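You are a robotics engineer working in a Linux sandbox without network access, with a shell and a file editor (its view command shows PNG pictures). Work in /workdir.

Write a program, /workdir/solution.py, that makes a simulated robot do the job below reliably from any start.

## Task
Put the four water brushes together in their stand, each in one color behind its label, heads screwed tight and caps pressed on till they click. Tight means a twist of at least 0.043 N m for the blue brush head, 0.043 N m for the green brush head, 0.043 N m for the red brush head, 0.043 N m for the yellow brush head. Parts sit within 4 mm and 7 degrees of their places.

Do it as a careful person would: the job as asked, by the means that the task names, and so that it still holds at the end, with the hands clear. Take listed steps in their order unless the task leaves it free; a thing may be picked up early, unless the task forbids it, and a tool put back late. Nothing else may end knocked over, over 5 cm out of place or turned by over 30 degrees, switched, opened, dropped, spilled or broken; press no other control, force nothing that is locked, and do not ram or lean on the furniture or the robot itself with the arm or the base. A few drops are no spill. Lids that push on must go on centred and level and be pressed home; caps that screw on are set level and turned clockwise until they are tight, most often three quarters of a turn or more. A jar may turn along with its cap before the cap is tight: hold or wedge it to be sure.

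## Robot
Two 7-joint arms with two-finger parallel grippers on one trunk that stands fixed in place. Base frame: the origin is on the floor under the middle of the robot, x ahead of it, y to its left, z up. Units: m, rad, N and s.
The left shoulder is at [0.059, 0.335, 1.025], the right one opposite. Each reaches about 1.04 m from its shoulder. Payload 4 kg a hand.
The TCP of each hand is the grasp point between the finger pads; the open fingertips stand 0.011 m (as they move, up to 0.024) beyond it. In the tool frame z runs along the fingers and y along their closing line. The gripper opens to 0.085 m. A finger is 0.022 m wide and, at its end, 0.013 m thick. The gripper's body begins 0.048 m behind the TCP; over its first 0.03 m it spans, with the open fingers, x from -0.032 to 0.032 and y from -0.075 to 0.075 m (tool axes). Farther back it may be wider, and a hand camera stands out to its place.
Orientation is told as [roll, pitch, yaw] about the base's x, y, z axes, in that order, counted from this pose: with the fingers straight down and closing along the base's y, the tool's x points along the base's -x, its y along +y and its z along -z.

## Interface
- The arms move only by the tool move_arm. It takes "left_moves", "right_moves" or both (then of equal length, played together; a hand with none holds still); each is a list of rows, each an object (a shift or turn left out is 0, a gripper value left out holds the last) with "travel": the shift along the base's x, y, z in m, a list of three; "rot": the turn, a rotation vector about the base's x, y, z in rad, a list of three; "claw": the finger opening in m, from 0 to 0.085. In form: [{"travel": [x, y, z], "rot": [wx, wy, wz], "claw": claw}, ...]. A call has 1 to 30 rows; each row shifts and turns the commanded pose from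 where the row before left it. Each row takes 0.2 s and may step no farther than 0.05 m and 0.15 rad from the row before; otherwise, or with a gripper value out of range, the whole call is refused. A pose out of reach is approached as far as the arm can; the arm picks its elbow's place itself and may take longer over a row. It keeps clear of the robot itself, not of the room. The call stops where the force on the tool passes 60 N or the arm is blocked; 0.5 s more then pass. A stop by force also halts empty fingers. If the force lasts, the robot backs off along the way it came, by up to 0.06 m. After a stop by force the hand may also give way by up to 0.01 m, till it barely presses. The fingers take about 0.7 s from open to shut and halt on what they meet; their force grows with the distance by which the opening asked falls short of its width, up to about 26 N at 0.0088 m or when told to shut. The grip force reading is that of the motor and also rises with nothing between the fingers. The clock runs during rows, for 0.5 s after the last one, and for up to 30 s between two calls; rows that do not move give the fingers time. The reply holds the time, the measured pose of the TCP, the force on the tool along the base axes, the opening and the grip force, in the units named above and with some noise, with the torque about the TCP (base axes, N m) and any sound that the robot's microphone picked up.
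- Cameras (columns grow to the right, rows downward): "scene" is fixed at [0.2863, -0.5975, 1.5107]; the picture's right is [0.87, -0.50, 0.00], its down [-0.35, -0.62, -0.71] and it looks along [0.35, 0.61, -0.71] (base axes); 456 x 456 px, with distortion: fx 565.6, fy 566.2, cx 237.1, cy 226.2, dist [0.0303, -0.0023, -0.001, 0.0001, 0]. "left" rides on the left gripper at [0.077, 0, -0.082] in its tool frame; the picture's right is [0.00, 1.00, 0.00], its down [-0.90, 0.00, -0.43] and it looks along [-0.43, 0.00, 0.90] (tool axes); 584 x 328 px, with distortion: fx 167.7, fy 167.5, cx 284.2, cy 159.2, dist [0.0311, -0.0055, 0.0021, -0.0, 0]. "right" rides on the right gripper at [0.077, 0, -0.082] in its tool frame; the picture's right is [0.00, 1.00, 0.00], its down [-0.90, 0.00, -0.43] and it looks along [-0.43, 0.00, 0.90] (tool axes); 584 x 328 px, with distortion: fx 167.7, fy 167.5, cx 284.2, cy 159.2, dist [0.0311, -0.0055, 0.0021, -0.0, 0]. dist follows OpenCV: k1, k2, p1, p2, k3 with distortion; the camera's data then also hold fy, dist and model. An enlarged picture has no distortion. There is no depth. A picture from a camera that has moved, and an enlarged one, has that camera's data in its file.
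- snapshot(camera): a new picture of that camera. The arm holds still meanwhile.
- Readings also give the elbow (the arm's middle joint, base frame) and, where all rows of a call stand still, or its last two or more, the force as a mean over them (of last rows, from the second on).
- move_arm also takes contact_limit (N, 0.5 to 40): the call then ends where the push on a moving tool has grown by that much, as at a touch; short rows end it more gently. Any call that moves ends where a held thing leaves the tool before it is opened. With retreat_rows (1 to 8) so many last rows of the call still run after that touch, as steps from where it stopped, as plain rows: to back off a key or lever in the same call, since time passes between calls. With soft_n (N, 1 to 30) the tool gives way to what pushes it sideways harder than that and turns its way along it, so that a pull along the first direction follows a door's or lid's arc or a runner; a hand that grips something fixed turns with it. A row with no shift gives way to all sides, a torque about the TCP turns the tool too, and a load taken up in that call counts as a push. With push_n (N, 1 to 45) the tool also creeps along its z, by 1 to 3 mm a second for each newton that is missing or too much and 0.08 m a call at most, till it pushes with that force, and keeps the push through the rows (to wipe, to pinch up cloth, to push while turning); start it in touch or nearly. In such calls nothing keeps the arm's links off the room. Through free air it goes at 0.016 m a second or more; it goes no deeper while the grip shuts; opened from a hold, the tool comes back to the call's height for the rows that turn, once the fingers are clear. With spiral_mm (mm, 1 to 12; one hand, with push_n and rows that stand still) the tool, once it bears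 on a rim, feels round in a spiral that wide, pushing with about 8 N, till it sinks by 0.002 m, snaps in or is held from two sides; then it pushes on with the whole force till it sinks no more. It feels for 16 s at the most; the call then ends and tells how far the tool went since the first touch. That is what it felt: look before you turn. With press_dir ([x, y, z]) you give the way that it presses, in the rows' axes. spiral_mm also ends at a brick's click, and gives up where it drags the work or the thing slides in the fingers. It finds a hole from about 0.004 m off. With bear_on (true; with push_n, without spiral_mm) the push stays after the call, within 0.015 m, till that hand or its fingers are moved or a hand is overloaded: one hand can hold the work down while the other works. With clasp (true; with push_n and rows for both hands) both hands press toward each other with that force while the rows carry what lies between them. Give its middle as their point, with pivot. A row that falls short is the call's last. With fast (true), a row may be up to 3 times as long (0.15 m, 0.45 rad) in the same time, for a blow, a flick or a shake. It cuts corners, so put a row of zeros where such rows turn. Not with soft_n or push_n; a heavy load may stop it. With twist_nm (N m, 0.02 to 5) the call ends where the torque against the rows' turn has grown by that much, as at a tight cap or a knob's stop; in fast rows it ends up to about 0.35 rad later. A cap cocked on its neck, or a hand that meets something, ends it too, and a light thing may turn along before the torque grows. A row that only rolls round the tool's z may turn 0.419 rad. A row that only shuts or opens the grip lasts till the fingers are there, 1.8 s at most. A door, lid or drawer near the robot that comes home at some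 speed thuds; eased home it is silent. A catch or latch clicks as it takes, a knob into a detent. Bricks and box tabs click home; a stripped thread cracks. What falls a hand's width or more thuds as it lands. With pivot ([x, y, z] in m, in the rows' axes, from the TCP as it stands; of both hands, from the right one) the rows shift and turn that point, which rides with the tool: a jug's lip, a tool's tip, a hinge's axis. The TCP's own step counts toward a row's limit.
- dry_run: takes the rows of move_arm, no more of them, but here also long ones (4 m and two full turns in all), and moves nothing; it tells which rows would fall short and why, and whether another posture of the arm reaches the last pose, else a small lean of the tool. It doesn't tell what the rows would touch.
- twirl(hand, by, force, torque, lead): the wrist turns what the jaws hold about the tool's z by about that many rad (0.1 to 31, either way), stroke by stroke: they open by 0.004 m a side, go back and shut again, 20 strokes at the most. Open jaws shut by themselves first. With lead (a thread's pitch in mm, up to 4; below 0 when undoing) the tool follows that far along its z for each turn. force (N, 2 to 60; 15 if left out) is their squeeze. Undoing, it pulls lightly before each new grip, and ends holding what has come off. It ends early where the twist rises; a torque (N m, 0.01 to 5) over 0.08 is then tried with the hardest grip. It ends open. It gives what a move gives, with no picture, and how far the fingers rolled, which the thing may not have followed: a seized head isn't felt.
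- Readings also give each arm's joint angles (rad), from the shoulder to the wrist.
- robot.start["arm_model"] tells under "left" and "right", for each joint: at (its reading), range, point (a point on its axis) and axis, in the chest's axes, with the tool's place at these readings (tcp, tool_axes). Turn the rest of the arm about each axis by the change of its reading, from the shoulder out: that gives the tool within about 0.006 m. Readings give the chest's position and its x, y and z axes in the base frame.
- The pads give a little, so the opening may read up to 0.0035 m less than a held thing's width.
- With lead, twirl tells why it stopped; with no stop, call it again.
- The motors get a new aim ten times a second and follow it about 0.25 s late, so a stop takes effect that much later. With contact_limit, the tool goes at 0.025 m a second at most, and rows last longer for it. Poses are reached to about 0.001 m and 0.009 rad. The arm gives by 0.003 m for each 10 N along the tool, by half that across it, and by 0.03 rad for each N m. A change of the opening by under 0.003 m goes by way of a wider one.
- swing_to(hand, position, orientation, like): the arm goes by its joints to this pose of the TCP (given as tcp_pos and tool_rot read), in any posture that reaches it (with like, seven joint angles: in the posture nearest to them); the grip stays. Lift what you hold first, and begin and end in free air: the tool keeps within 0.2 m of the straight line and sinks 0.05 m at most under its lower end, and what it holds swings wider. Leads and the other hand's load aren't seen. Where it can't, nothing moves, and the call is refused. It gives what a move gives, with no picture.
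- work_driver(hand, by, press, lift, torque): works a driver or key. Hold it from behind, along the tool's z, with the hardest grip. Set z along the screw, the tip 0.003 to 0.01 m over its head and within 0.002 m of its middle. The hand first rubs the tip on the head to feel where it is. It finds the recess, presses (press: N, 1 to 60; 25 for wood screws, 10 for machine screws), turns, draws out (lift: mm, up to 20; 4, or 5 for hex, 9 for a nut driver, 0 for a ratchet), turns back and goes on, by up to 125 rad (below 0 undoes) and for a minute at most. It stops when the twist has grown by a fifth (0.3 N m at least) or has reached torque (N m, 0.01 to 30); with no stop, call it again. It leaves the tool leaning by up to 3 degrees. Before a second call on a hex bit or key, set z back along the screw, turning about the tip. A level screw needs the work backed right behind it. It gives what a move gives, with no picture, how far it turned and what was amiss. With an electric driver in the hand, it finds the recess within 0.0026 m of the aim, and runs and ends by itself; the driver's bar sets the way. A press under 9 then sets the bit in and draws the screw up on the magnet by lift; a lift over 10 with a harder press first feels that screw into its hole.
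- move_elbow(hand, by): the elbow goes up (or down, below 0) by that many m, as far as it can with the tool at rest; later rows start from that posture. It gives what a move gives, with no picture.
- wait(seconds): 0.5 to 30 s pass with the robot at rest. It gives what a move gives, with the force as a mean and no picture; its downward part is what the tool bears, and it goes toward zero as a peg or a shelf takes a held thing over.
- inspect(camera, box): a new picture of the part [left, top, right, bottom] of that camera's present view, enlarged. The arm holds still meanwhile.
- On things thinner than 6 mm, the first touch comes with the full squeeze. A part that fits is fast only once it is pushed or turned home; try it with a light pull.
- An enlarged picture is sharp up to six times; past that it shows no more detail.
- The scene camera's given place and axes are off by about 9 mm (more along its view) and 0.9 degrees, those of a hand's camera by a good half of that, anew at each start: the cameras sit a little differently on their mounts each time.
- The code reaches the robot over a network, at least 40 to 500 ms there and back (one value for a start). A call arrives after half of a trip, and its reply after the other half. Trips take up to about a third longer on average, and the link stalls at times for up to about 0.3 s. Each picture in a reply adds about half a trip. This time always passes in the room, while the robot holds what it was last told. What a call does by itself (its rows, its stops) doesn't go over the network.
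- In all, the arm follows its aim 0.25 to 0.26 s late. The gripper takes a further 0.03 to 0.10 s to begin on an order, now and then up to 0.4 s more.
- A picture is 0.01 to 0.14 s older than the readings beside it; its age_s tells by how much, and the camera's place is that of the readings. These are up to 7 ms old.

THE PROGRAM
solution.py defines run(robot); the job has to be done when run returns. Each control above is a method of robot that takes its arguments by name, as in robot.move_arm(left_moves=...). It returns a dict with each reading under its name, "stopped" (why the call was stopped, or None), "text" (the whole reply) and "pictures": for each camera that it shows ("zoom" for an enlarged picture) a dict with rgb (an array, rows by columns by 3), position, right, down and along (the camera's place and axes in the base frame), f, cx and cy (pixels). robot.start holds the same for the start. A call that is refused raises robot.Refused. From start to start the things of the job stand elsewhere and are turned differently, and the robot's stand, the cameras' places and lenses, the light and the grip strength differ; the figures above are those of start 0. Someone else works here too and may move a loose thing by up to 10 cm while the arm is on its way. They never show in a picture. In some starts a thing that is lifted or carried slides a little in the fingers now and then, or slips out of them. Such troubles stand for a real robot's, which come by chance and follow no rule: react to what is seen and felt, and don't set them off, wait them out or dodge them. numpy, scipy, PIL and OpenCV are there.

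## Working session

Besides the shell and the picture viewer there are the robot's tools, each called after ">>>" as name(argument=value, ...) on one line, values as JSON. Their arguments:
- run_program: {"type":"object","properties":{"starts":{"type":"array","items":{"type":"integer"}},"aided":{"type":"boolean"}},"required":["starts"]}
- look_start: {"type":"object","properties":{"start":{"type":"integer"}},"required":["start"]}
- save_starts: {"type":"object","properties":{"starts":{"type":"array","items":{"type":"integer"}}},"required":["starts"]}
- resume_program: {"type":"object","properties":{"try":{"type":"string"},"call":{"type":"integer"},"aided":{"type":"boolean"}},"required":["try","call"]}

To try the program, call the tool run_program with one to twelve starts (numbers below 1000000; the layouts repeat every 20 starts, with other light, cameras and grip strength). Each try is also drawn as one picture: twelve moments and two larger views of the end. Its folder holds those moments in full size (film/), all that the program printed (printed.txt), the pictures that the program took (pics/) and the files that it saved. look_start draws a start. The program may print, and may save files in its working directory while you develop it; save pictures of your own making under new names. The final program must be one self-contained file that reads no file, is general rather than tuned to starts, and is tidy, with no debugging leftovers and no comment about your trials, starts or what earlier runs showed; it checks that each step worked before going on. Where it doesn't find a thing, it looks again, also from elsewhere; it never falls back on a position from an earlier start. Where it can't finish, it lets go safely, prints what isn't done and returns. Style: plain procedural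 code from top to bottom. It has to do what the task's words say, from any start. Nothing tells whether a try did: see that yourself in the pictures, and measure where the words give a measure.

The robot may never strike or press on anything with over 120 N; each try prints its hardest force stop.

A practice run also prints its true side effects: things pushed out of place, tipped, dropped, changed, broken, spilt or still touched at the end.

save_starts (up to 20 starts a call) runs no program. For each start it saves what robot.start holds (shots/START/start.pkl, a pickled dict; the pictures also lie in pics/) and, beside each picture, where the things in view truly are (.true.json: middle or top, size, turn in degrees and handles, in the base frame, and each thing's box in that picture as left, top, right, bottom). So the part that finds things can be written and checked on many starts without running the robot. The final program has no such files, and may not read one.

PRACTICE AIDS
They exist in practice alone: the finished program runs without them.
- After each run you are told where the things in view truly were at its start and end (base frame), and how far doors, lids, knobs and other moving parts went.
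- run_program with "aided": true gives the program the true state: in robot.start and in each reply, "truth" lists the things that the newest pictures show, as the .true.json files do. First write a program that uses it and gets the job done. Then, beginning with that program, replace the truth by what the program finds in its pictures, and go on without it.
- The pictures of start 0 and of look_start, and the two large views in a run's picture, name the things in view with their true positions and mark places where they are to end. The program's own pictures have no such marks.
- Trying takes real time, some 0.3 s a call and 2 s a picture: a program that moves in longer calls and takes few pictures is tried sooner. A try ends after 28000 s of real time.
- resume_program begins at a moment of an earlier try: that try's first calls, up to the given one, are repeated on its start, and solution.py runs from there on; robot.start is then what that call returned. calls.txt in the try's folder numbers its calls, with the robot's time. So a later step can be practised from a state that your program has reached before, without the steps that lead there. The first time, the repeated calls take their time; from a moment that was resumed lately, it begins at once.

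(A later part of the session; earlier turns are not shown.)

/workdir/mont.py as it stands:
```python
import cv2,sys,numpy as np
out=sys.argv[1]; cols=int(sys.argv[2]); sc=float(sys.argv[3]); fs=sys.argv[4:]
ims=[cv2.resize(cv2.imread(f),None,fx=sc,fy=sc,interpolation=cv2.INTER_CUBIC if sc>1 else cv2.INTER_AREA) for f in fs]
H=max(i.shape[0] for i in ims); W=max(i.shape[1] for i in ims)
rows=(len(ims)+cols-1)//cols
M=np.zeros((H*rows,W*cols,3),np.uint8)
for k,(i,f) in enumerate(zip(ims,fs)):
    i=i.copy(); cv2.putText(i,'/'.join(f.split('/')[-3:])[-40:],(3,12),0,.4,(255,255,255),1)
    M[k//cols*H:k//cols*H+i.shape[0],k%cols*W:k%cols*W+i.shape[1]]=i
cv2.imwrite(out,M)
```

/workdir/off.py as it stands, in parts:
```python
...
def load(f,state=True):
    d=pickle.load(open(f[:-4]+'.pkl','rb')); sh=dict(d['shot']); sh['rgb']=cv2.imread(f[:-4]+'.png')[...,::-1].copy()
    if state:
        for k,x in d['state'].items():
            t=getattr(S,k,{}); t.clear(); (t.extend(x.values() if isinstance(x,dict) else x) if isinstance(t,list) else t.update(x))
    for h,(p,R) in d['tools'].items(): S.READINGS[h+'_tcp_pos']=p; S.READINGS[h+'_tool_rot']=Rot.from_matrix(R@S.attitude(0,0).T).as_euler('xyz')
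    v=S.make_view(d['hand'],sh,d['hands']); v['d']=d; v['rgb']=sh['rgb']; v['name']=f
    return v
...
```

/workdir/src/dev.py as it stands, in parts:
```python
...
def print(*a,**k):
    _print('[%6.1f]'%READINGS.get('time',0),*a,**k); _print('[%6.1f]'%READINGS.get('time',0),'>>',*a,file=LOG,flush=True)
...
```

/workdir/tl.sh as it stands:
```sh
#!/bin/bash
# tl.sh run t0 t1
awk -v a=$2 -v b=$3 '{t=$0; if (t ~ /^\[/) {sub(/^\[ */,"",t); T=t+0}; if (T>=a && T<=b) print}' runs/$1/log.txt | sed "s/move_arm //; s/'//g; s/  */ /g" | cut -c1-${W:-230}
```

View /workdir/v/a.png

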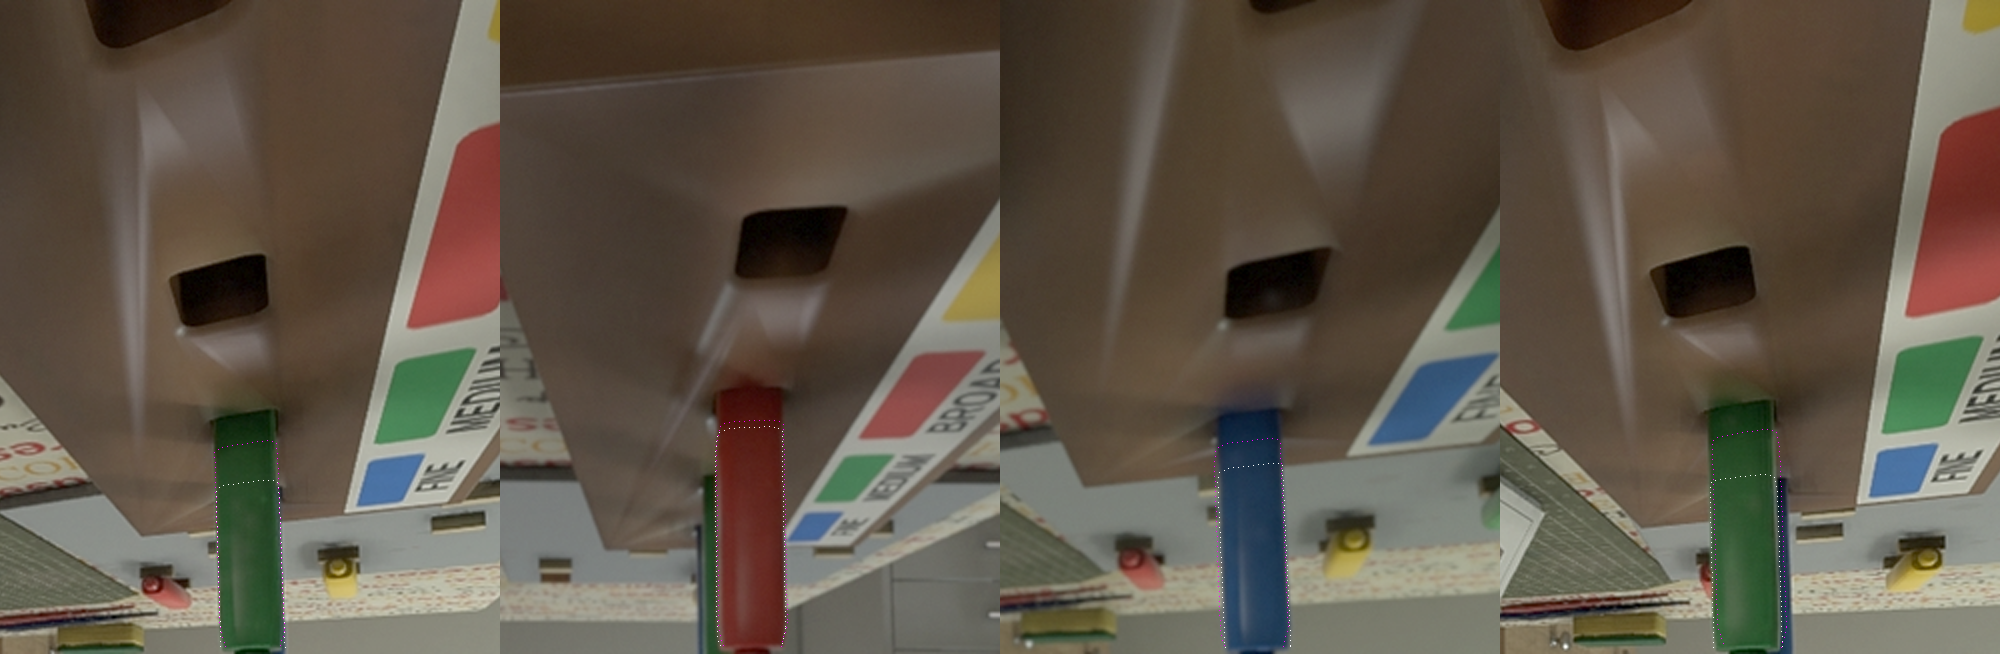

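```bash
cd /workdir; for s in 9 11; do echo "== $s"; grep "snug\|# twist\|=== OK head\|twist_nm.*STOP" runs/018_start$s/log.txt | grep -v "wait \[" | sed "s/move_arm //; s/'//g; s/  */ /g" | sed 's/{.*}//; s/ j \[.*\] STOP/ STOP/' | cut -c1-190; done
```

```text
== 9
[ 593.2] 252 [screw, swivel] right 23  p [0.5191 0.1336 0.8861] yaw -196 tilt -1 F [-0.6, 0.2, 1.0] M [-0.06, 0.0, 0.06] w 0.0156 STOP stopped in row 19 (right hand): the torque grew by the 
[ 595.9] # twist (0.0s) (np.float64(0.065), 2)
[ 597.0] 255 [snug, swivel] right 1  p [0.519 0.1336 0.8862] yaw -197 tilt -1 F [-0.8, -0.9, 0.5] M [0.01, 0.03, 0.11] w 0.0156 j [0.6, 1.0, -0.5, 0.8, 0.5, 1.4, -1.3] 
[ 599.7] # twist (0.0s) (np.float64(0.135), 2)
[ 606.5] # twist (0.0s) (np.float64(0.108), 5)
[ 608.0] 263 [snug, swivel] right 3  p [0.5191 0.1335 0.8862] yaw -191 tilt -1 F [-0.2, 0.1, -0.6] M [-0.02, -0.03, -0.03] w 0.0156 j [0.6, 1.0, -0.5, 0.8, 0.5, 1.4, -1.2] 
[ 617.3] # twist (0.0s) (np.float64(0.018), 6)
[ 621.2] === OK head blue ([0.52, 0.133, 0.878], [0.854, 0.902], 0, 89.0)
[ 768.7] 335 [screw, swivel] right 23  p [0.5349 0.0753 0.8835] yaw -193 tilt 0 F [1.6, 1.1, 1.4] M [-0.02, -0.01, 0.07] w 0.0157 STOP stopped in row 19 (right hand): the torque grew by the 
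[ 771.5] # twist (0.0s) (np.float64(0.091), 2)
[ 772.5] 338 [snug, swivel] right 1  p [0.5352 0.0751 0.8836] yaw -195 tilt 1 F [0.7, 0.1, -0.2] M [0.0, 0.0, 0.16] w 0.0157 j [0.5, 1.0, -0.6, 1.0, 0.5, 1.3, -1.2] 
[ 775.3] # twist (0.0s) (np.float64(0.141), 2)
[ 782.1] # twist (0.0s) (np.float64(0.148), 5)
[ 783.5] 346 [snug, swivel] right 3  p [0.5352 0.0754 0.8836] yaw -189 tilt 1 F [-0.8, 0.7, 0.2] M [0.01, 0.03, 0.05] w 0.0157 j [0.5, 1.0, -0.6, 1.0, 0.5, 1.3, -1.1] 
[ 793.1] # twist (0.0s) (np.float64(0.002), 6)
[ 797.0] === OK head green ([0.535, 0.075, 0.88], [0.854, 0.905], 0, 108.0)
[ 928.9] 409 [screw, swivel] right 23  p [0.5479 0.0172 0.8837] yaw -205 tilt -1 F [0.0, -0.7, -0.2] M [0.01, 0.01, 0.08] w 0.0154 STOP stopped in row 19 (right hand): the torque grew by the
[ 931.7] # twist (0.0s) (np.float64(0.07), 2)
[ 932.8] 412 [snug, swivel] right 1  p [0.5479 0.0173 0.8837] yaw -207 tilt -1 F [-0.5, 1.4, -0.4] M [0.03, -0.01, 0.18] w 0.0154 j [0.3, 0.9, -0.7, 1.1, 0.6, 1.3, -1.4] 
[ 935.6] # twist (0.0s) (np.float64(0.165), 2)
[ 942.3] # twist (0.0s) (np.float64(0.164), 5)
[ 943.8] 420 [snug, swivel] right 3  p [0.5478 0.0175 0.8838] yaw -201 tilt -1 F [0.0, -0.7, 0.2] M [-0.02, -0.01, -0.01] w 0.0154 j [0.3, 0.9, -0.7, 1.1, 0.6, 1.3, -1.3] 
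[ 953.2] # twist (0.0s) (np.float64(-0.005), 6)
[ 957.1] === OK head red ([0.549, 0.017, 0.881], [0.854, 0.908], 0, -166.0)
[1100.0] 486 [screw, swivel] right 23  p [ 0.563 -0.041 0.8837] yaw -205 tilt -2 F [1.0, -0.7, 0.9] M [-0.04, 0.01, 0.09] w 0.0155 STOP stopped in row 19 (right hand): the torque grew by the
[1102.8] # twist (0.0s) (np.float64(0.1), 2)
[1109.6] # twist (0.0s) (np.float64(0.086), 5)
[1110.7] 494 [snug, swivel] right 1  p [ 0.563 -0.041 0.8838] yaw -207 tilt -2 F [0.7, -0.2, 0.6] M [0.0, 0.05, 0.17] w 0.0155 j [0.2, 0.9, -0.6, 1.2, 0.5, 1.2, -1.3] 
[1113.4] # twist (0.0s) (np.float64(0.18), 2)
[1120.2] # twist (0.0s) (np.float64(0.152), 5)
[1121.6] 502 [snug, swivel] right 3  p [ 0.563 -0.0411 0.8838] yaw -200 tilt -2 F [-1.1, -1.3, 1.1] M [0.0, 0.06, 0.01] w 0.0155 j [0.2, 0.9, -0.7, 1.2, 0.6, 1.2, -1.2] 
[1131.0] # twist (0.0s) (np.float64(0.008), 6)
[1134.9] === OK head yellow ([0.564, -0.042, 0.881], [0.854, 0.907], 0, 148.0)
== 11
[ 712.3] 376 [screw, swivel] right 9  p [0.708 0.0833 0.888 ] yaw -174 tilt -21 F [0.4, -0.8, 0.6] M [0.02, -0.07, 0.07] w 0.0155 STOP stopped in row 9 (right hand): the torque grew by the a
[ 714.6] # twist (0.0s) (np.float64(0.079), 2)
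[ 715.5] 379 [snug, swivel] right 1  p [0.7079 0.0836 0.8881] yaw -176 tilt -21 F [-0.6, 0.3, -0.8] M [-0.07, -0.02, 0.16] w 0.0155 j [0.5, 1.1, -0.6, 0.7, 0.8, 1.2, -0.9] 
[ 717.8] # twist (0.0s) (np.float64(0.181), 2)
[ 723.5] # twist (0.0s) (np.float64(0.178), 5)
[ 724.8] 387 [snug, swivel] right 3  p [0.7082 0.0824 0.8883] yaw -170 tilt -21 F [1.2, 0.3, 0.1] M [0.02, 0.01, -0.01] w 0.0155 j [0.4, 1.1, -0.6, 0.7, 0.8, 1.1, -0.8] 
[ 732.7] # twist (0.0s) (np.float64(0.008), 6)
[ 736.0] === OK head blue ([0.712, 0.084, 0.878], [0.854, 0.902], 0, -150.0)
[ 908.3] 492 [screw, swivel] right 12  p [0.6968 0.0218 0.8868] yaw -112 tilt -16 F [-0.3, 0.4, 0.8] M [-0.01, -0.02, 0.0] w 0.0149 STOP stopped in row 3 (right hand): the torque grew by the
[ 910.6] # twist (0.0s) (np.float64(-0.009), 2)
[ 911.5] 495 [snug, swivel] right 1  p [0.6968 0.0221 0.8868] yaw -113 tilt -16 F [-0.1, -0.2, -0.3] M [-0.02, 0.0, 0.01] w 0.0149 j [0.2, 1.2, -0.9, 0.8, 0.7, 1.3, 0.4] 
[ 913.8] # twist (0.0s) (np.float64(0.035), 2)
[ 914.6] 498 [snug, swivel] right 1  p [0.6965 0.0221 0.8868] yaw -116 tilt -16 F [0.6, -0.4, 0.1] M [-0.02, -0.02, 0.03] w 0.0149 j [0.2, 1.1, -0.9, 0.8, 0.7, 1.2, 0.4] 
[ 916.9] # twist (0.0s) (np.float64(0.069), 2)
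[ 917.8] 501 [snug, swivel] right 1  p [0.6965 0.0222 0.8868] yaw -117 tilt -16 F [-0.5, 0.8, -0.7] M [0.0, 0.0, 0.14] w 0.0149 j [0.2, 1.1, -0.9, 0.8, 0.7, 1.2, 0.3] 
[ 920.1] # twist (0.0s) (np.float64(0.15), 2)
[ 925.8] # twist (0.0s) (np.float64(0.107), 5)
[ 927.0] 509 [snug, swivel] right 3  p [0.6963 0.0216 0.8868] yaw -111 tilt -16 F [-0.1, 0.8, 0.0] M [0.01, -0.06, 0.0] w 0.0149 j [0.2, 1.2, -1.0, 0.8, 0.7, 1.3, 0.5] 
[ 935.0] # twist (0.0s) (np.float64(0.005), 6)
[ 938.2] === OK head green ([0.698, 0.025, 0.88], [0.854, 0.905], 0, -127.0)
[1078.7] 593 [screw, swivel] right 16  p [ 0.6816 -0.0345 0.8844] yaw -147 tilt -10 F [0.0, 1.1, 0.3] M [0.02, -0.01, 0.05] w 0.0154 STOP stopped in row 9 (right hand): the torque grew by th
[1081.0] # twist (0.0s) (np.float64(0.015), 2)
[1081.9] 596 [snug, swivel] right 1  p [ 0.6815 -0.0344 0.8844] yaw -149 tilt -10 F [-0.5, -0.3, -0.1] M [-0.02, 0.01, 0.06] w 0.0154 j [0.2, 1.0, -0.8, 0.9, 0.7, 1.2, -0.2] 
[1084.2] # twist (0.0s) (np.float64(0.06), 2)
[1085.0] 599 [snug, swivel] right 1  p [ 0.6814 -0.0344 0.8844] yaw -151 tilt -10 F [0.1, 0.4, -0.2] M [0.02, -0.06, 0.14] w 0.0154 j [0.2, 1.0, -0.8, 0.9, 0.7, 1.2, -0.3] 
[1087.3] # twist (0.0s) (np.float64(0.11), 2)
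[1093.1] # twist (0.0s) (np.float64(0.09), 5)
[1093.9] 607 [snug, swivel] right 1  p [ 0.6814 -0.0343 0.8844] yaw -153 tilt -10 F [0.1, 0.5, -0.1] M [-0.01, -0.05, 0.14] w 0.0154 j [0.2, 1.0, -0.8, 0.9, 0.7, 1.2, -0.3] 
[1096.2] # twist (0.0s) (np.float64(0.125), 2)
[1102.0] # twist (0.0s) (np.float64(0.142), 5)
[1103.4] 615 [snug, swivel] right 3  p [ 0.6817 -0.0348 0.8844] yaw -147 tilt -10 F [-1.0, 1.3, 1.8] M [-0.01, 0.03, 0.03] w 0.0154 j [0.1, 1.0, -0.8, 0.9, 0.7, 1.2, -0.2] 
[1111.5] # twist (0.0s) (np.float64(-0.005), 6)
[1114.8] === OK head red ([0.684, -0.033, 0.881], [0.854, 0.908], 0, -80.0)
[1257.7] 692 [screw, swivel] right 23  p [ 0.669 -0.0851 0.884 ] yaw -78 tilt 9 F [-0.6, -0.2, 0.5] M [-0.05, 0.09, 0.01] w 0.0156 STOP stopped in row 3 (right hand): the torque grew by the 
[1259.9] # twist (0.0s) (np.float64(0.019), 2)
[1260.8] 695 [snug, swivel] right 1  p [ 0.6691 -0.0851 0.8841] yaw -79 tilt 9 F [-0.1, -0.7, -0.7] M [-0.03, 0.01, 0.12] w 0.0156 j [0.2, 1.1, -0.8, 0.7, 0.8, 1.6, 1.0] 
[1263.1] # twist (0.0s) (np.float64(0.112), 2)
[1268.8] # twist (0.0s) (np.float64(0.115), 5)
[1270.1] 703 [snug, swivel] right 3  p [ 0.6688 -0.0855 0.8841] yaw -73 tilt 8 F [-1.5, 0.5, 0.3] M [0.02, 0.11, -0.01] w 0.0156 j [0.2, 1.1, -0.8, 0.7, 0.8, 1.5, 1.1] 
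[1278.1] # twist (0.0s) (np.float64(0.002), 6)
[1281.3] === OK head yellow ([0.67, -0.091, 0.881], [0.854, 0.907], 0, 100.0)
```

```bash
cd /workdir; ls runs/018_start9 | grep -v "^v0\|^v1"; for s in 2 3 8 9 10 11 15; do python - <<E
import pickle,glob
f=sorted(glob.glob('runs/018_start$s/v*.pkl'))[-1]
t=pickle.load(open(f,'rb'))['truth']
st=t['water brush stand']['yaw']
print($s,st,[(c,(t[c+' brush barrel']['yaw']-st+90)%180-90,t[c+' brush barrel']['tilt']) for c in ('blue','green','red','yellow')])
E
done; grep "=== OK barrel" runs/018_start9/log.txt
```

```text
calls.txt
film
film.png
log.txt
pics
printed.txt
solution.py
2 -93.0 [('blue', 0.0, 0), ('green', -5.0, 0), ('red', -4.0, 0), ('yellow', -5.0, 0)]
3 -83.0 [('blue', -5.0, 0), ('green', -4.0, 0), ('red', -5.0, 0), ('yellow', -4.0, 0)]
8 -92.0 [('blue', -4.0, 0), ('green', -5.0, 0), ('red', -2.0, 0), ('yellow', -5.0, 0)]
9 -76.0 [('blue', -5.0, 0), ('green', -5.0, 0), ('red', -6.0, 0), ('yellow', -4.0, 0)]
10 -88.0 [('blue', 0.0, 0), ('green', -6.0, 0), ('red', -6.0, 0), ('yellow', -5.0, 0)]
11 -104.0 [('blue', -5.0, 0), ('green', -4.0, 0), ('red', -6.0, 0), ('yellow', -1.0, 0)]
15 -90.0 [('blue', -5.0, 0), ('green', -6.0, 0), ('red', -5.0, 0), ('yellow', 0.0, 0)]
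[ 202.2] === OK barrel blue ([0.52, 0.133, 0.817], [0.772, 0.862], 0, 103.0)
[ 271.9] === OK barrel green ([0.534, 0.074, 0.817], [0.772, 0.862], 0, 104.0)
[ 347.1] === OK barrel red ([0.55, 0.016, 0.817], [0.772, 0.862], 0, 104.0)
[ 425.0] === OK barrel yellow ([0.564, -0.042, 0.817], [0.772, 0.862], 0, 103.0)
```

```bash
cd /workdir; grep ">>" runs/018_start6/log.txt; W=250 ./tl.sh 018_start6 1205 1400 | grep -v "wait \[\| inspect \[" | head -90
```

```text
[ 230.7] >> green barrel: it does not look home
[1237.0] >> red cap: it left the fingers
[1278.2] >> red cap: the fingers did not get hold of it
[1315.5] >> red cap: the fingers did not get hold of it
[1343.8] >> red cap: the left hand finds no way to it
[1395.7] >> red cap: the fingers did not get hold of it
[1395.7] >> ABORT too many setbacks
[1205.8] 621 swing_to [travel, swing] right 0 {} p [ 0.6287 -0.1611 0.9868] yaw -82 tilt 13 F [0.3, -0.2, -0.4] M [0.01, -0.02, 0.04] w 0.0283 j [0.5, 0.5, -0.0, 1.5, 0.5, 0.9, 0.9] 
[1209.3] 622 swing_to [travel, swing] right 0 {} p [ 0.5627 -0.1916 0.9923] yaw 0 tilt 40 F [-1.0, -1.2, -0.1] M [-0.01, -0.05, 0.01] w 0.0283 j [0.4, 0.2, -0.0, 2.1, 0.9, 0.3, 1.9] 
[1210.4] VIEW v082_check_stack_right skew [0.1, 0.5, 0.2]
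[1210.4] # fit_stand (0.3s) (True, [0.89], [582.3, -59.8, 802.4], -91.12, [0.582, -0.06, 0.781], -91.0)
[1210.4] # locate (0.3s) (cap, red, 1, rel, [1.3, 0.3, -1.6], lean, [0.1, -0.6], score 0.01)
[1210.4] # locate (0.2s) (head, red, 1, rel, [-1.2, 1.6, -2.0], lean, [1.3, 0.2], score 0.70)
[1214.5] 625 swing_to [travel, swing] right 0 {} p [ 0.5253 -0.4504 0.8806] yaw -45 tilt 20 F [0.8, 0.1, -0.5] M [-0.04, 0.0, 0.03] w 0.0283 j [-0.1, 0.4, -0.0, 2.0, 0.5, 0.5, 2.1] 
[1215.6] VIEW v083_examine_right skew [0.6, 0.8, 0.2]
[1215.6] # spot_parts (0.6s) r 0.080
 cap red mid [570.1, -379.4, 789.3] axis [0.0, 0.0, 1.0] floor 8.0 score 0.81 true ([0.57, -0.379, 0.789], [0.768, 0.81], 0, -87.0)
[1217.5] VIEW v084_examine_right skew [0.6, 0.8, 0.3]
[1217.5] # spot_parts (0.8s) r 0.020
 cap red mid [570.4, -379.4, 789.3] axis [0.0, 0.0, 1.0] floor 8.0 score 0.91 true ([0.57, -0.379, 0.789], [0.768, 0.81], 0, -87.0)
[1217.5] # choose_grip (1.2s) (right, [570.4, -379.4, 808.8], -90, tilt, 0, peg, 0.0, room, 66.7)
[1220.5] 630 [hover_over, set_opening] right 1 {} p [ 0.5256 -0.4501 0.8805] yaw -45 tilt 20 F [0.2, 0.0, 0.2] M [0.0, 0.03, 0.02] w 0.0283 j [-0.1, 0.4, -0.0, 2.0, 0.5, 0.5, 2.1] 
[1222.7] 631 swing_to [travel, swing] right 0 {} p [ 0.5703 -0.3792 0.8631] yaw -90 tilt 0 F [-0.8, -0.5, 0.6] M [-0.01, 0.01, 0.01] w 0.0283 j [-0.1, 0.7, -0.0, 1.5, 0.0, 0.9, 1.7] 
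[1223.8] VIEW v085_fetch_right skew [0.3, 0.5, 0.3]
[1223.8] # still_there (0.0s) (True, share 0.91, agree 0.60, fit 0.87, [-0.5, -0.3, 0.0], angle 28)
[1227.1] 634 [fetch, close_on] right 6 {contact_limit: 4} p [ 0.5702 -0.3794 0.8099] yaw -90 tilt -0 F [-0.7, 0.3, -0.5] M [-0.02, -0.03, -0.02] w 0.0283 j [-0.1, 0.7, -0.0, 1.6, 0.0, 0.8, 1.7] 
[1228.1] 635 [close_on, set_opening] right 1 {} p [ 0.5702 -0.3794 0.8099] yaw -90 tilt -0 F [-0.4, -0.3, -0.9] M [0.0, -0.02, -0.02] w 0.0135 j [-0.1, 0.7, -0.0, 1.6, 0.0, 0.8, 1.7] 
[1229.5] 636 [mount, fetch] right 4 {} p [ 0.5699 -0.3793 0.8402] yaw -90 tilt -0 F [-0.7, 0.5, -0.4] M [-0.01, 0.0, 0.0] w 0.0135 j [-0.1, 0.7, -0.0, 1.6, 0.0, 0.9, 1.7] 
[1231.3] 637 swing_to [travel, swing] left 0 {} p [0.5141 0.0497 0.9995] yaw -45 tilt 60 F [0.3, -0.5, 0.3] M [-0.01, -0.02, -0.03] w 0.033 j [0.3, 0.3, -0.0, 2.3, -2.4, 0.6, -0.4] 
[1233.4] 638 [aim, travel] right 4 {} p [ 0.5704 -0.3803 0.9733] yaw -90 tilt -0 F [0.5, -1.0, -0.1] M [0.01, 0.0, 0.05] w 0.0135 j [-0.1, 0.5, -0.0, 1.4, 0.0, 1.2, 1.7] 
[1237.0] 640 [swing, set_opening] right 1 {} p [ 0.5814 -0.2945 0.9725] yaw -111 tilt -0 F [0.1, -0.5, 0.5] M [-0.02, -0.01, 0.03] w 0.0288 j [0.1, 0.6, -0.0, 1.3, 0.0, 1.3, 1.1] 
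[1237.0] 640 swing_to RAISED Setback(it left the fingers) None [11. 34. 0. 74. -0. 73. 44.]
[1237.0] >> red cap: it left the fingers
[1237.0] === MOUNT cap red 1
[1242.1] 641 swing_to [travel, swing] right 0 {} p [ 0.5787 -0.1893 1.0013] yaw -0 tilt 30 F [0.5, -1.2, 0.3] M [-0.01, 0.02, 0.01] w 0.0288 j [0.3, 0.3, -0.0, 1.8, 0.3, 0.6, 2.5] 
[1243.2] VIEW v086_check_stack_right skew [0.2, 0.5, 0.5]
[1243.2] # fit_stand (0.3s) (True, [0.9], [582.5, -59.6, 802.4], -91.12, [0.582, -0.06, 0.781], -91.0)
[1243.2] # locate (0.3s) (cap, red, 1, rel, [-0.2, -1.2, -0.4], lean, [-0.6, 0.1], score 0.01)
[1243.2] # locate (0.2s) (head, red, 1, rel, [1.3, -0.9, 2.0], lean, [-0.7, -0.2], score 0.65)
[1250.7] 644 swing_to [travel, swing] right 0 {} p [ 0.5296 -0.2607 0.8998] yaw -148 tilt -15 F [-0.2, -0.6, 0.2] M [0.01, 0.02, -0.04] w 0.0288 j [0.0, 0.4, 0.0, 1.8, -0.4, 0.7, 0.8] 
[1256.4] 645 swing_to [travel, swing] right 0 {} p [ 0.5631 -0.3117 0.8847] yaw 60 tilt 40 F [-0.4, -0.6, 0.0] M [0.03, 0.01, 0.0] w 0.0288 j [-0.4, 0.6, 0.0, 1.9, -1.0, 0.8, -0.9] 
[1257.5] VIEW v087_examine_right skew [0.2, 0.6, 0.2]
[1257.5] # spot_parts (1.3s) r 0.080
 cap red mid [579.0, -331.5, 775.0] axis [0.19, 0.98, 0.0] floor 8.0 score 0.81 true ([0.579, -0.331, 0.775], [0.766, 0.784], 90, -11.0)
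 cap yellow mid [563.6, -260.2, 789.3] axis [0.0, 0.0, 1.0] floor 8.0 score 0.84 true ([0.564, -0.259, 0.789], [0.768, 0.81], 0, -87.0)
[1260.2] VIEW v088_examine_right skew [0.2, 0.5, 0.2]
[1260.2] # spot_parts (0.8s) r 0.020
 cap red mid [579.0, -331.3, 775.0] axis [0.19, 0.98, 0.0] floor 8.0 score 0.89 true ([0.579, -0.331, 0.775], [0.766, 0.784], 90, -11.0)
[1260.2] # choose_grip (0.6s) (right, [582.0, -315.7, 795.7], 79, tilt, -25, peg, np.float64(1.0), room, 14.8)
[1262.6] 650 [hover_over, set_opening] right 1 {} p [ 0.5631 -0.3116 0.8848] yaw 60 tilt 40 F [0.2, 0.1, -0.8] M [0.02, 0.01, 0.0] w 0.0288 j [-0.4, 0.6, 0.0, 1.9, -1.0, 0.8, -0.9] 
[1263.5] 651 [hover_over, travel] right 1 {} p [ 0.5628 -0.3116 0.9046] yaw 60 tilt 40 F [0.3, -0.9, 0.1] M [-0.05, -0.01, 0.01] w 0.0288 j [-0.3, 0.6, 0.0, 1.9, -1.0, 0.9, -1.0] 
[1266.3] 652 swing_to [travel, swing] right 0 {} p [ 0.5176 -0.2765 0.8669] yaw 78 tilt 13 F [0.7, -0.5, 0.6] M [0.01, -0.01, -0.01] w 0.0288 j [-0.0, 0.7, 0.0, 1.6, -0.3, 1.1, -1.6] 
[1269.1] 653 swing_to [travel, swing] right 0 {} p [ 0.5821 -0.3158 0.905 ] yaw 79 tilt -25 F [-0.2, -0.3, 0.3] M [0.03, -0.01, -0.04] w 0.0288 j [0.3, 0.7, 0.1, 1.3, 0.4, 1.3, -2.1] 
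[1271.9] 654 [hover_over, travel] right 3 {contact_limit: 6} p [ 0.5814 -0.3157 0.8513] yaw 79 tilt -25 F [-0.2, 0.1, 0.2] M [0.01, 0.04, 0.0] w 0.0288 j [0.3, 0.8, 0.1, 1.4, 0.4, 1.2, -2.2] 
[1273.0] VIEW v089_fetch_right skew [0.5, 0.8, 0.5]
[1273.0] # still_there (0.0s) (True, share 0.93, agree 0.67, fit 0.88, [0.5, -0.0, 0.0], angle 82)
[1276.2] 657 [fetch, close_on] right 6 {contact_limit: 4} p [ 0.5828 -0.3155 0.8058] yaw 79 tilt -25 F [0.1, 0.0, 1.2] M [0.02, 0.06, 0.02] w 0.0288 j [0.3, 0.9, 0.1, 1.4, 0.4, 1.1, -2.2] STOP stopped in row 6 (right hand): the force on the tool chan
[1277.0] 658 [let_go, set_opening] right 1 {} p [ 0.5829 -0.3155 0.8058] yaw 79 tilt -25 F [0.3, 0.7, 0.7] M [0.03, 0.03, -0.01] w 0.0288 j [0.3, 0.9, 0.1, 1.4, 0.4, 1.1, -2.2] 
[1278.2] 659 [close_on, let_go] right 3 {} p [ 0.5818 -0.3156 0.8612] yaw 79 tilt -25 F [0.0, 0.0, 0.8] M [0.01, -0.02, -0.04] w 0.0288 j [0.3, 0.8, 0.1, 1.4, 0.4, 1.2, -2.2] 
[1278.2] >> red cap: the fingers did not get hold of it
[1278.2] === MOUNT cap red 2
[1281.5] 660 swing_to [travel, swing] right 0 {} p [ 0.5686 -0.262 0.9245] yaw -235 tilt -48 F [-0.2, -0.8, 0.1] M [-0.01, -0.04, 0.01] w 0.0288 j [0.6, 0.6, 0.0, 1.9, 1.1, 0.9, -2.5] 
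[1284.3] 661 swing_to [travel, swing] right 0 {} p [ 0.4505 -0.1165 0.9226] yaw -180 tilt -50 F [0.2, 0.6, 0.1] M [-0.01, 0.02, 0.01] w 0.0288 j [0.9, 0.4, -0.1, 2.4, 1.9, 0.7, -2.7] 
[1285.6] VIEW v090_check_stack_right skew [0.5, 0.7, -0.0]
[1285.6] # fit_stand (0.3s) (True, [0.89], [581.7, -59.7, 802.4], -91.23, [0.582, -0.06, 0.781], -91.0)
[1285.6] # locate (0.2s) (cap, red, 1, rel, [2.9, 0.1, 12.8], lean, [0.1, -1.4], score 0.02)
[1285.6] # locate (0.2s) (head, red, 1, rel, [-0.1, 1.2, -1.3], lean, [0.8, 0.3], score 0.70)
[1293.3] 664 swing_to [travel, swing] right 0 {} p [ 0.5368 -0.2319 0.924 ] yaw -122 tilt -1 F [0.0, 0.8, -0.3] M [-0.03, 0.01, 0.0] w 0.0288 j [0.7, 0.5, -0.0, 2.1, 1.4, 0.8, -0.9] 
[1299.4] 665 swing_to [travel, swing] right 0 {} p [ 0.5611 -0.3352 0.8996] yaw -60 tilt 40 F [-0.9, -0.4, -0.7] M [0.04, -0.02, -0.02] w 0.0288 j [0.4, 0.6, -0.0, 1.9, 1.0, 0.9, 1.0] 
[1300.5] VIEW v091_examine_right skew [0.2, 0.9, 0.0]
[1300.5] # spot_parts (1.3s) r 0.080
 cap red mid [579.6, -331.3, 775.0] axis [0.19, 0.98, 0.0] floor 8.0 score 0.76 true ([0.579, -0.331, 0.775], [0.766, 0.784], 90, -11.0)
 cap yellow mid [551.5, -253.6, 801.8] axis [0.91, -0.41, 0.0] floor 34.8 score 0.95 true ([0.564, -0.259, 0.789], [0.768, 0.81], 0, -87.0)
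[1303.1] VIEW v092_examine_right skew [-0.0, 0.8, 0.0]
[1303.1] # spot_parts (0.8s) r 0.020
 cap red mid [579.4, -331.6, 775.0] axis [0.19, 0.98, 0.0] floor 8.0 score 0.84 true ([0.579, -0.331, 0.775], [0.766, 0.784], 90, -11.0)
[1303.1] # choose_grip (0.7s) (right, [582.4, -316.0, 795.7], -101, tilt, 25, peg, np.float64(0.0), room, 8.3)
[1305.6] 670 [hover_over, set_opening] right 1 {} p [ 0.5611 -0.3352 0.8996] yaw -60 tilt 40 F [0.6, 0.0, 0.2] M [0.01, -0.01, 0.01] w 0.0288 j [0.4, 0.6, -0.0, 1.9, 1.0, 0.9, 1.0] 
[1308.0] 671 swing_to [travel, swing] right 0 {} p [ 0.5827 -0.316 0.8601] yaw -101 tilt 25 F [0.4, 0.4, 0.0] M [0.03, 0.02, 0.0] w 0.0288 j [0.2, 0.8, -0.0, 1.3, 0.4, 1.2, 0.9] 
[1309.0] 672 [hover_over, travel] right 1 {contact_limit: 6} p [ 0.5824 -0.3162 0.8505] yaw -101 tilt 25 F [-0.2, 0.0, 0.6] M [0.0, 0.03, -0.01] w 0.0288 j [0.2, 0.8, -0.0, 1.4, 0.4, 1.2, 0.9] 
[1310.1] VIEW v093_fetch_right skew [0.4, 0.8, 0.2]
[1310.1] # still_there (0.0s) (True, share 0.93, agree 0.67, fit 0.82, [-0.4, -1.1, 0.0], angle 44)
[1313.3] 675 [fetch, close_on] right 6 {contact_limit: 4} p [ 0.583 -0.3157 0.8058] yaw -101 tilt 25 F [-0.4, 0.6, 1.1] M [0.03, 0.01, 0.02] w 0.0288 j [0.2, 0.9, -0.0, 1.4, 0.5, 1.1, 0.9] STOP stopped in row 6 (right hand): the force on the tool cha
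[1314.1] 676 [let_go, set_opening] right 1 {} p [ 0.5831 -0.3159 0.8059] yaw -101 tilt 25 F [0.1, 0.3, 0.4] M [0.01, -0.01, 0.01] w 0.0288 j [0.2, 0.9, -0.0, 1.4, 0.5, 1.1, 0.9] 
[1315.5] 677 [close_on, let_go] right 3 {} p [ 0.583 -0.3168 0.8615] yaw -101 tilt 25 F [0.3, -0.7, -0.2] M [-0.01, -0.01, 0.01] w 0.0288 j [0.2, 0.8, -0.0, 1.3, 0.4, 1.2, 0.9] 
[1315.5] >> red cap: the fingers did not get hold of it
[1315.5] === MOUNT cap red 3
[1319.5] 678 swing_to [travel, swing] right 0 {} p [ 0.5633 -0.1927 0.9928] yaw 0 tilt 40 F [-0.1, -0.2, -0.3] M [0.02, -0.01, 0.02] w 0.0288 j [0.4, 0.2, -0.1, 2.1, 1.0, 0.3, 1.9] 
[1320.6] VIEW v094_check_stack_right skew [0.1, 0.9, 0.0]
[1320.6] # fit_stand (0.4s) (True, [0.9], [582.0, -59.6, 802.4], -91.1, [0.582, -0.06, 0.781], -91.0)
[1320.6] # locate (0.3s) (cap, red, 1, rel, [1.1, -2.6, 0.2], lean, [-1.2, -0.5], score 0.01)
[1320.6] # locate (0.2s) (head, red, 1, rel, [-1.0, 1.2, -1.6], lean, [1.1, 0.1], score 0.68)
[1325.3] 681 swing_to [travel, swing] right 0 {} p [ 0.4598 -0.3802 0.9801] yaw -120 tilt 0 F [-0.7, -0.1, -0.5] M [-0.02, 0.02, 0.0] w 0.0288 j [-0.1, 0.3, 0.0, 1.7, 0.0, 1.1, 1.2] 
[1333.8] 682 swing_to [travel, swing] left 0 {} p [ 0.4025 -0.17 0.954 ] yaw -152 tilt 16 F [-1.0, -0.7, 0.6] M [-0.02, -0.03, 0.02] w 0.033 j [0.7, 0.5, 0.0, 1.8, -1.3, 0.7, 0.0] 
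[1337.9] 683 swing_to [travel, swing] left 0 {} p [ 0.4046 -0.2502 0.8702] yaw -255 tilt -20 F [-0.1, -0.4, 0.2] M [0.0, -0.03, 0.03] w 0.033 j [1.0, 0.8, -0.0, 1.3, -0.1, 0.7, 0.4] 
[1339.0] VIEW v095_examine_left skew [0.8, -0.2, 0.0]
[1339.0] # spot_parts (1.2s) r 0.080
```

```bash
cd /workdir; python mont.py v/a.png 3 1.1 runs/018_start6/v087*.png runs/018_start6/v088*.png runs/018_start6/v089*.png runs/018_start6/v092*.png runs/018_start6/v093*.png runs/018_start6/v095*.png
```

```text
(no output)
```

View /workdir/v/a.png

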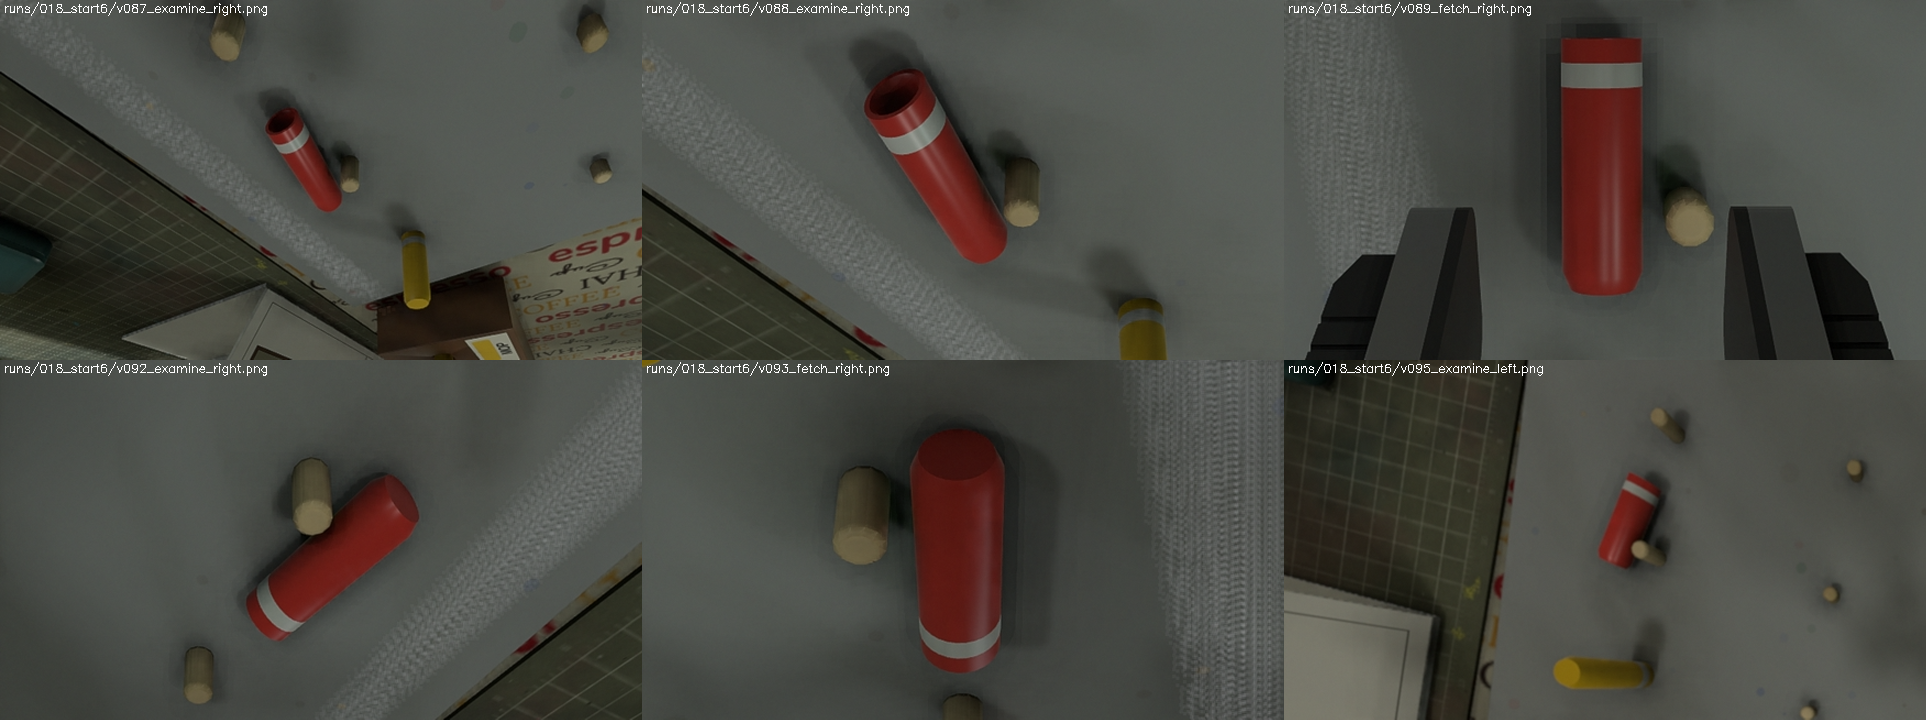

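```bash
cd /workdir; grep ">>" runs/018_start13/log.txt; W=250 ./tl.sh 018_start13 480 625 | grep -v "wait \[\| inspect \[\|swing_to\|travel\]" | sed 's/ j \[[^]]*\]//' | head -90
```

```text
[ 524.1] >> blue head: it did not go into its place
[ 570.2] >> blue head: it is not to be made out between the fingers
[ 622.1] >> blue head: it did not go into its place
[ 712.1] >> blue head: it left the fingers
[ 778.8] >> blue head: the fingers did not get hold of it
[ 778.8] >> ABORT too many setbacks
[ 500.0] VIEW v043_aim_left skew [-1.4, 0.0, 1.6]
[ 500.0] # fit_stand (0.4s) (True, [0.88, 0.46], [567.3, 1.6, 802.2], -89.29, [0.567, 0.002, 0.781], -89.0)
[ 500.0] # measure_grip head blue shift [0.4, 0.0, 0.6] turn -22.1 score 0.36 bottom [573.6, 91.3, 874.8] true ([0.573, 0.091, 0.898], [0.874, 0.922], 0, -8.0)
[ 500.0] # locate (0.4s) (barrel, blue, 2, rel, [0.3, 0.1, -0.0], lean, [0.0, 0.2], score 0.71)
[ 502.5] 249 [mount, aim] right 3 {contact_limit: 4} p [0.5802 0.083 0.8945] yaw -49 tilt -22 F [0.1, 0.4, -1.5] M [-0.01, -0.02, 0.03] w 0.0154 
[ 503.3] 250 [aim, settle] right 1 {} p [0.5815 0.082 0.8942] yaw -49 tilt -22 F [0.1, -0.2, 0.3] M [0.0, -0.02, -0.02] w 0.0154 
[ 503.3] # aim (2.6s) (mouth, [573.3, 91.6, 862.1], bottom-mouth, [0.2, -0.2, 3.0], yaws, -49, -239)
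[ 506.0] 251 [enter, press] right 10 {push_n: 4} p [0.5819 0.0818 0.8907] yaw -49 tilt -22 F [1.4, -0.3, 3.6] M [0.02, 0.03, 0.02] w 0.0154 
[ 506.0] # press (0.0s) [0.8, -0.4, 7.5]
[ 523.1] 252 [enter, press] right 2 {push_n: 8, spiral_mm: 3} p [0.5801 0.0821 0.8906] yaw -49 tilt -22 F [1.0, -0.2, 9.3] M [0.04, -0.01, -0.02] w 0.0154 [the right tool went since the first touch: [-0.0019, -
[ 523.1] # press (0.0s) [-1.0, -0.0, 7.4]
[ 524.1] 253 [mount, enter] right 2 {} p [0.5781 0.0805 0.899 ] yaw -49 tilt -23 F [0.4, 0.3, 0.4] M [0.0, 0.0, -0.02] w 0.0154 
[ 524.1] >> blue head: it did not go into its place
[ 524.1] === MOUNT head blue 1
[ 549.9] VIEW v044_check_stack_left skew [-1.1, -0.3, 1.7]
[ 549.9] # fit_stand (0.2s) (True, [0.87], [565.3, 1.7, 802.2], -90.01, [0.567, 0.002, 0.781], -89.0)
[ 549.9] # locate (0.2s) (barrel, blue, 1, rel, [-0.2, 2.2, -2.6], lean, [2.3, -0.8], score 0.83)
[ 570.2] VIEW v045_aim_left skew [-1.3, -0.0, 1.8]
[ 570.2] # fit_stand (0.4s) (False, [0.87, 0.23], [565.3, 1.7, 802.2], -90.01, [0.567, 0.002, 0.781], -89.0)
[ 570.2] # measure_grip head blue shift [0.0, 0.0, 0.0] turn 0.0 score 0.38 bottom [573.1, 91.3, 875.6] true ([0.578, 0.085, 0.897], [0.87, 0.923], 22, -6.0)
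[ 570.2] >> blue head: it is not to be made out between the fingers
[ 570.2] === MOUNT head blue 2
[ 582.5] VIEW v046_check_stack_left skew [-1.6, -0.8, 1.7]
[ 582.5] # fit_stand (0.3s) (True, [0.85], [566.2, 1.0, 802.2], -90.3, [0.567, 0.002, 0.781], -89.0)
[ 582.5] # locate (0.2s) (barrel, blue, 1, rel, [-0.1, 1.0, -0.2], lean, [0.3, -0.7], score 0.74)
[ 597.9] VIEW v047_aim_left skew [-1.5, 0.1, 1.6]
[ 597.9] # fit_stand (0.4s) (False, [0.85, 0.19], [566.2, 1.0, 802.2], -90.3, [0.567, 0.002, 0.781], -89.0)
[ 597.9] # measure_grip head blue shift [1.3, -0.1, 0.4] turn -8.2 score 0.35 bottom [572.9, 91.8, 877.0] true ([0.579, 0.084, 0.898], [0.871, 0.924], 22, -6.0)
[ 597.9] # locate (0.4s) (barrel, blue, 2, rel, [-1.3, -0.6, 0.9], lean, [0.1, -0.5], score 0.59)
[ 600.4] 285 [mount, aim] right 2 {contact_limit: 4} p [0.5843 0.0778 0.8932] yaw -50 tilt -30 F [0.7, 0.0, -0.4] M [-0.01, 0.05, 0.04] w 0.0156 
[ 601.3] 286 [aim, settle] right 1 {} p [0.584 0.0783 0.8917] yaw -50 tilt -30 F [-0.1, 1.4, 0.1] M [-0.03, 0.02, 0.01] w 0.0156 
[ 601.3] # aim (1.8s) (mouth, [573.2, 91.7, 863.1], bottom-mouth, [-0.5, -0.0, 1.8], yaws, 310, 130)
[ 604.0] 287 [enter, press] right 10 {push_n: 4} p [0.5849 0.0783 0.8893] yaw -50 tilt -30 F [-0.1, -0.4, 4.0] M [0.02, 0.02, -0.01] w 0.0156 
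[ 604.0] # press (0.0s) [-0.0, 0.8, 8.4]
[ 621.1] 288 [enter, press] right 2 {push_n: 8, spiral_mm: 3} p [0.5824 0.0789 0.8891] yaw -51 tilt -31 F [-0.6, -0.3, 8.8] M [0.13, 0.02, 0.0] w 0.0156 [the right tool went since the first touch: [-0.0023, 0.0
[ 621.1] # press (0.0s) [-2.2, 2.0, 8.4]
[ 622.1] 289 [mount, enter] right 2 {} p [0.5803 0.0777 0.897 ] yaw -50 tilt -30 F [-0.4, -0.1, -0.1] M [0.01, 0.0, -0.01] w 0.0156 
[ 622.1] >> blue head: it did not go into its place
[ 622.1] === MOUNT head blue 3
```

```bash
cd /workdir; ls runs/018_start13/*.png | sed -n 38,60p; python mont.py v/a.png 3 1.1 runs/018_start13/v043*.png runs/018_start13/v044*.png runs/018_start13/v045*.png runs/018_start13/v047*.png runs/018_start13/v049*.png runs/018_start13/v05[2-5]*.png
```

```text
runs/018_start13/v037_aim_right.png
runs/018_start13/v038_check_home_right.png
runs/018_start13/v039_check_stack_right.png
runs/018_start13/v040_examine_right.png
runs/018_start13/v041_examine_right.png
runs/018_start13/v042_fetch_right.png
runs/018_start13/v043_aim_left.png
runs/018_start13/v044_check_stack_left.png
runs/018_start13/v045_aim_left.png
runs/018_start13/v046_check_stack_left.png
runs/018_start13/v047_aim_left.png
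runs/018_start13/v048_check_stack_left.png
runs/018_start13/v049_aim_left.png
runs/018_start13/v050_aim_left.png
runs/018_start13/v051_aim_left.png
runs/018_start13/v052_check_stack_left.png
runs/018_start13/v053_check_stack_left.png
runs/018_start13/v054_examine_left.png
runs/018_start13/v055_examine_left.png
runs/018_start13/v056_fetch_left.png
```

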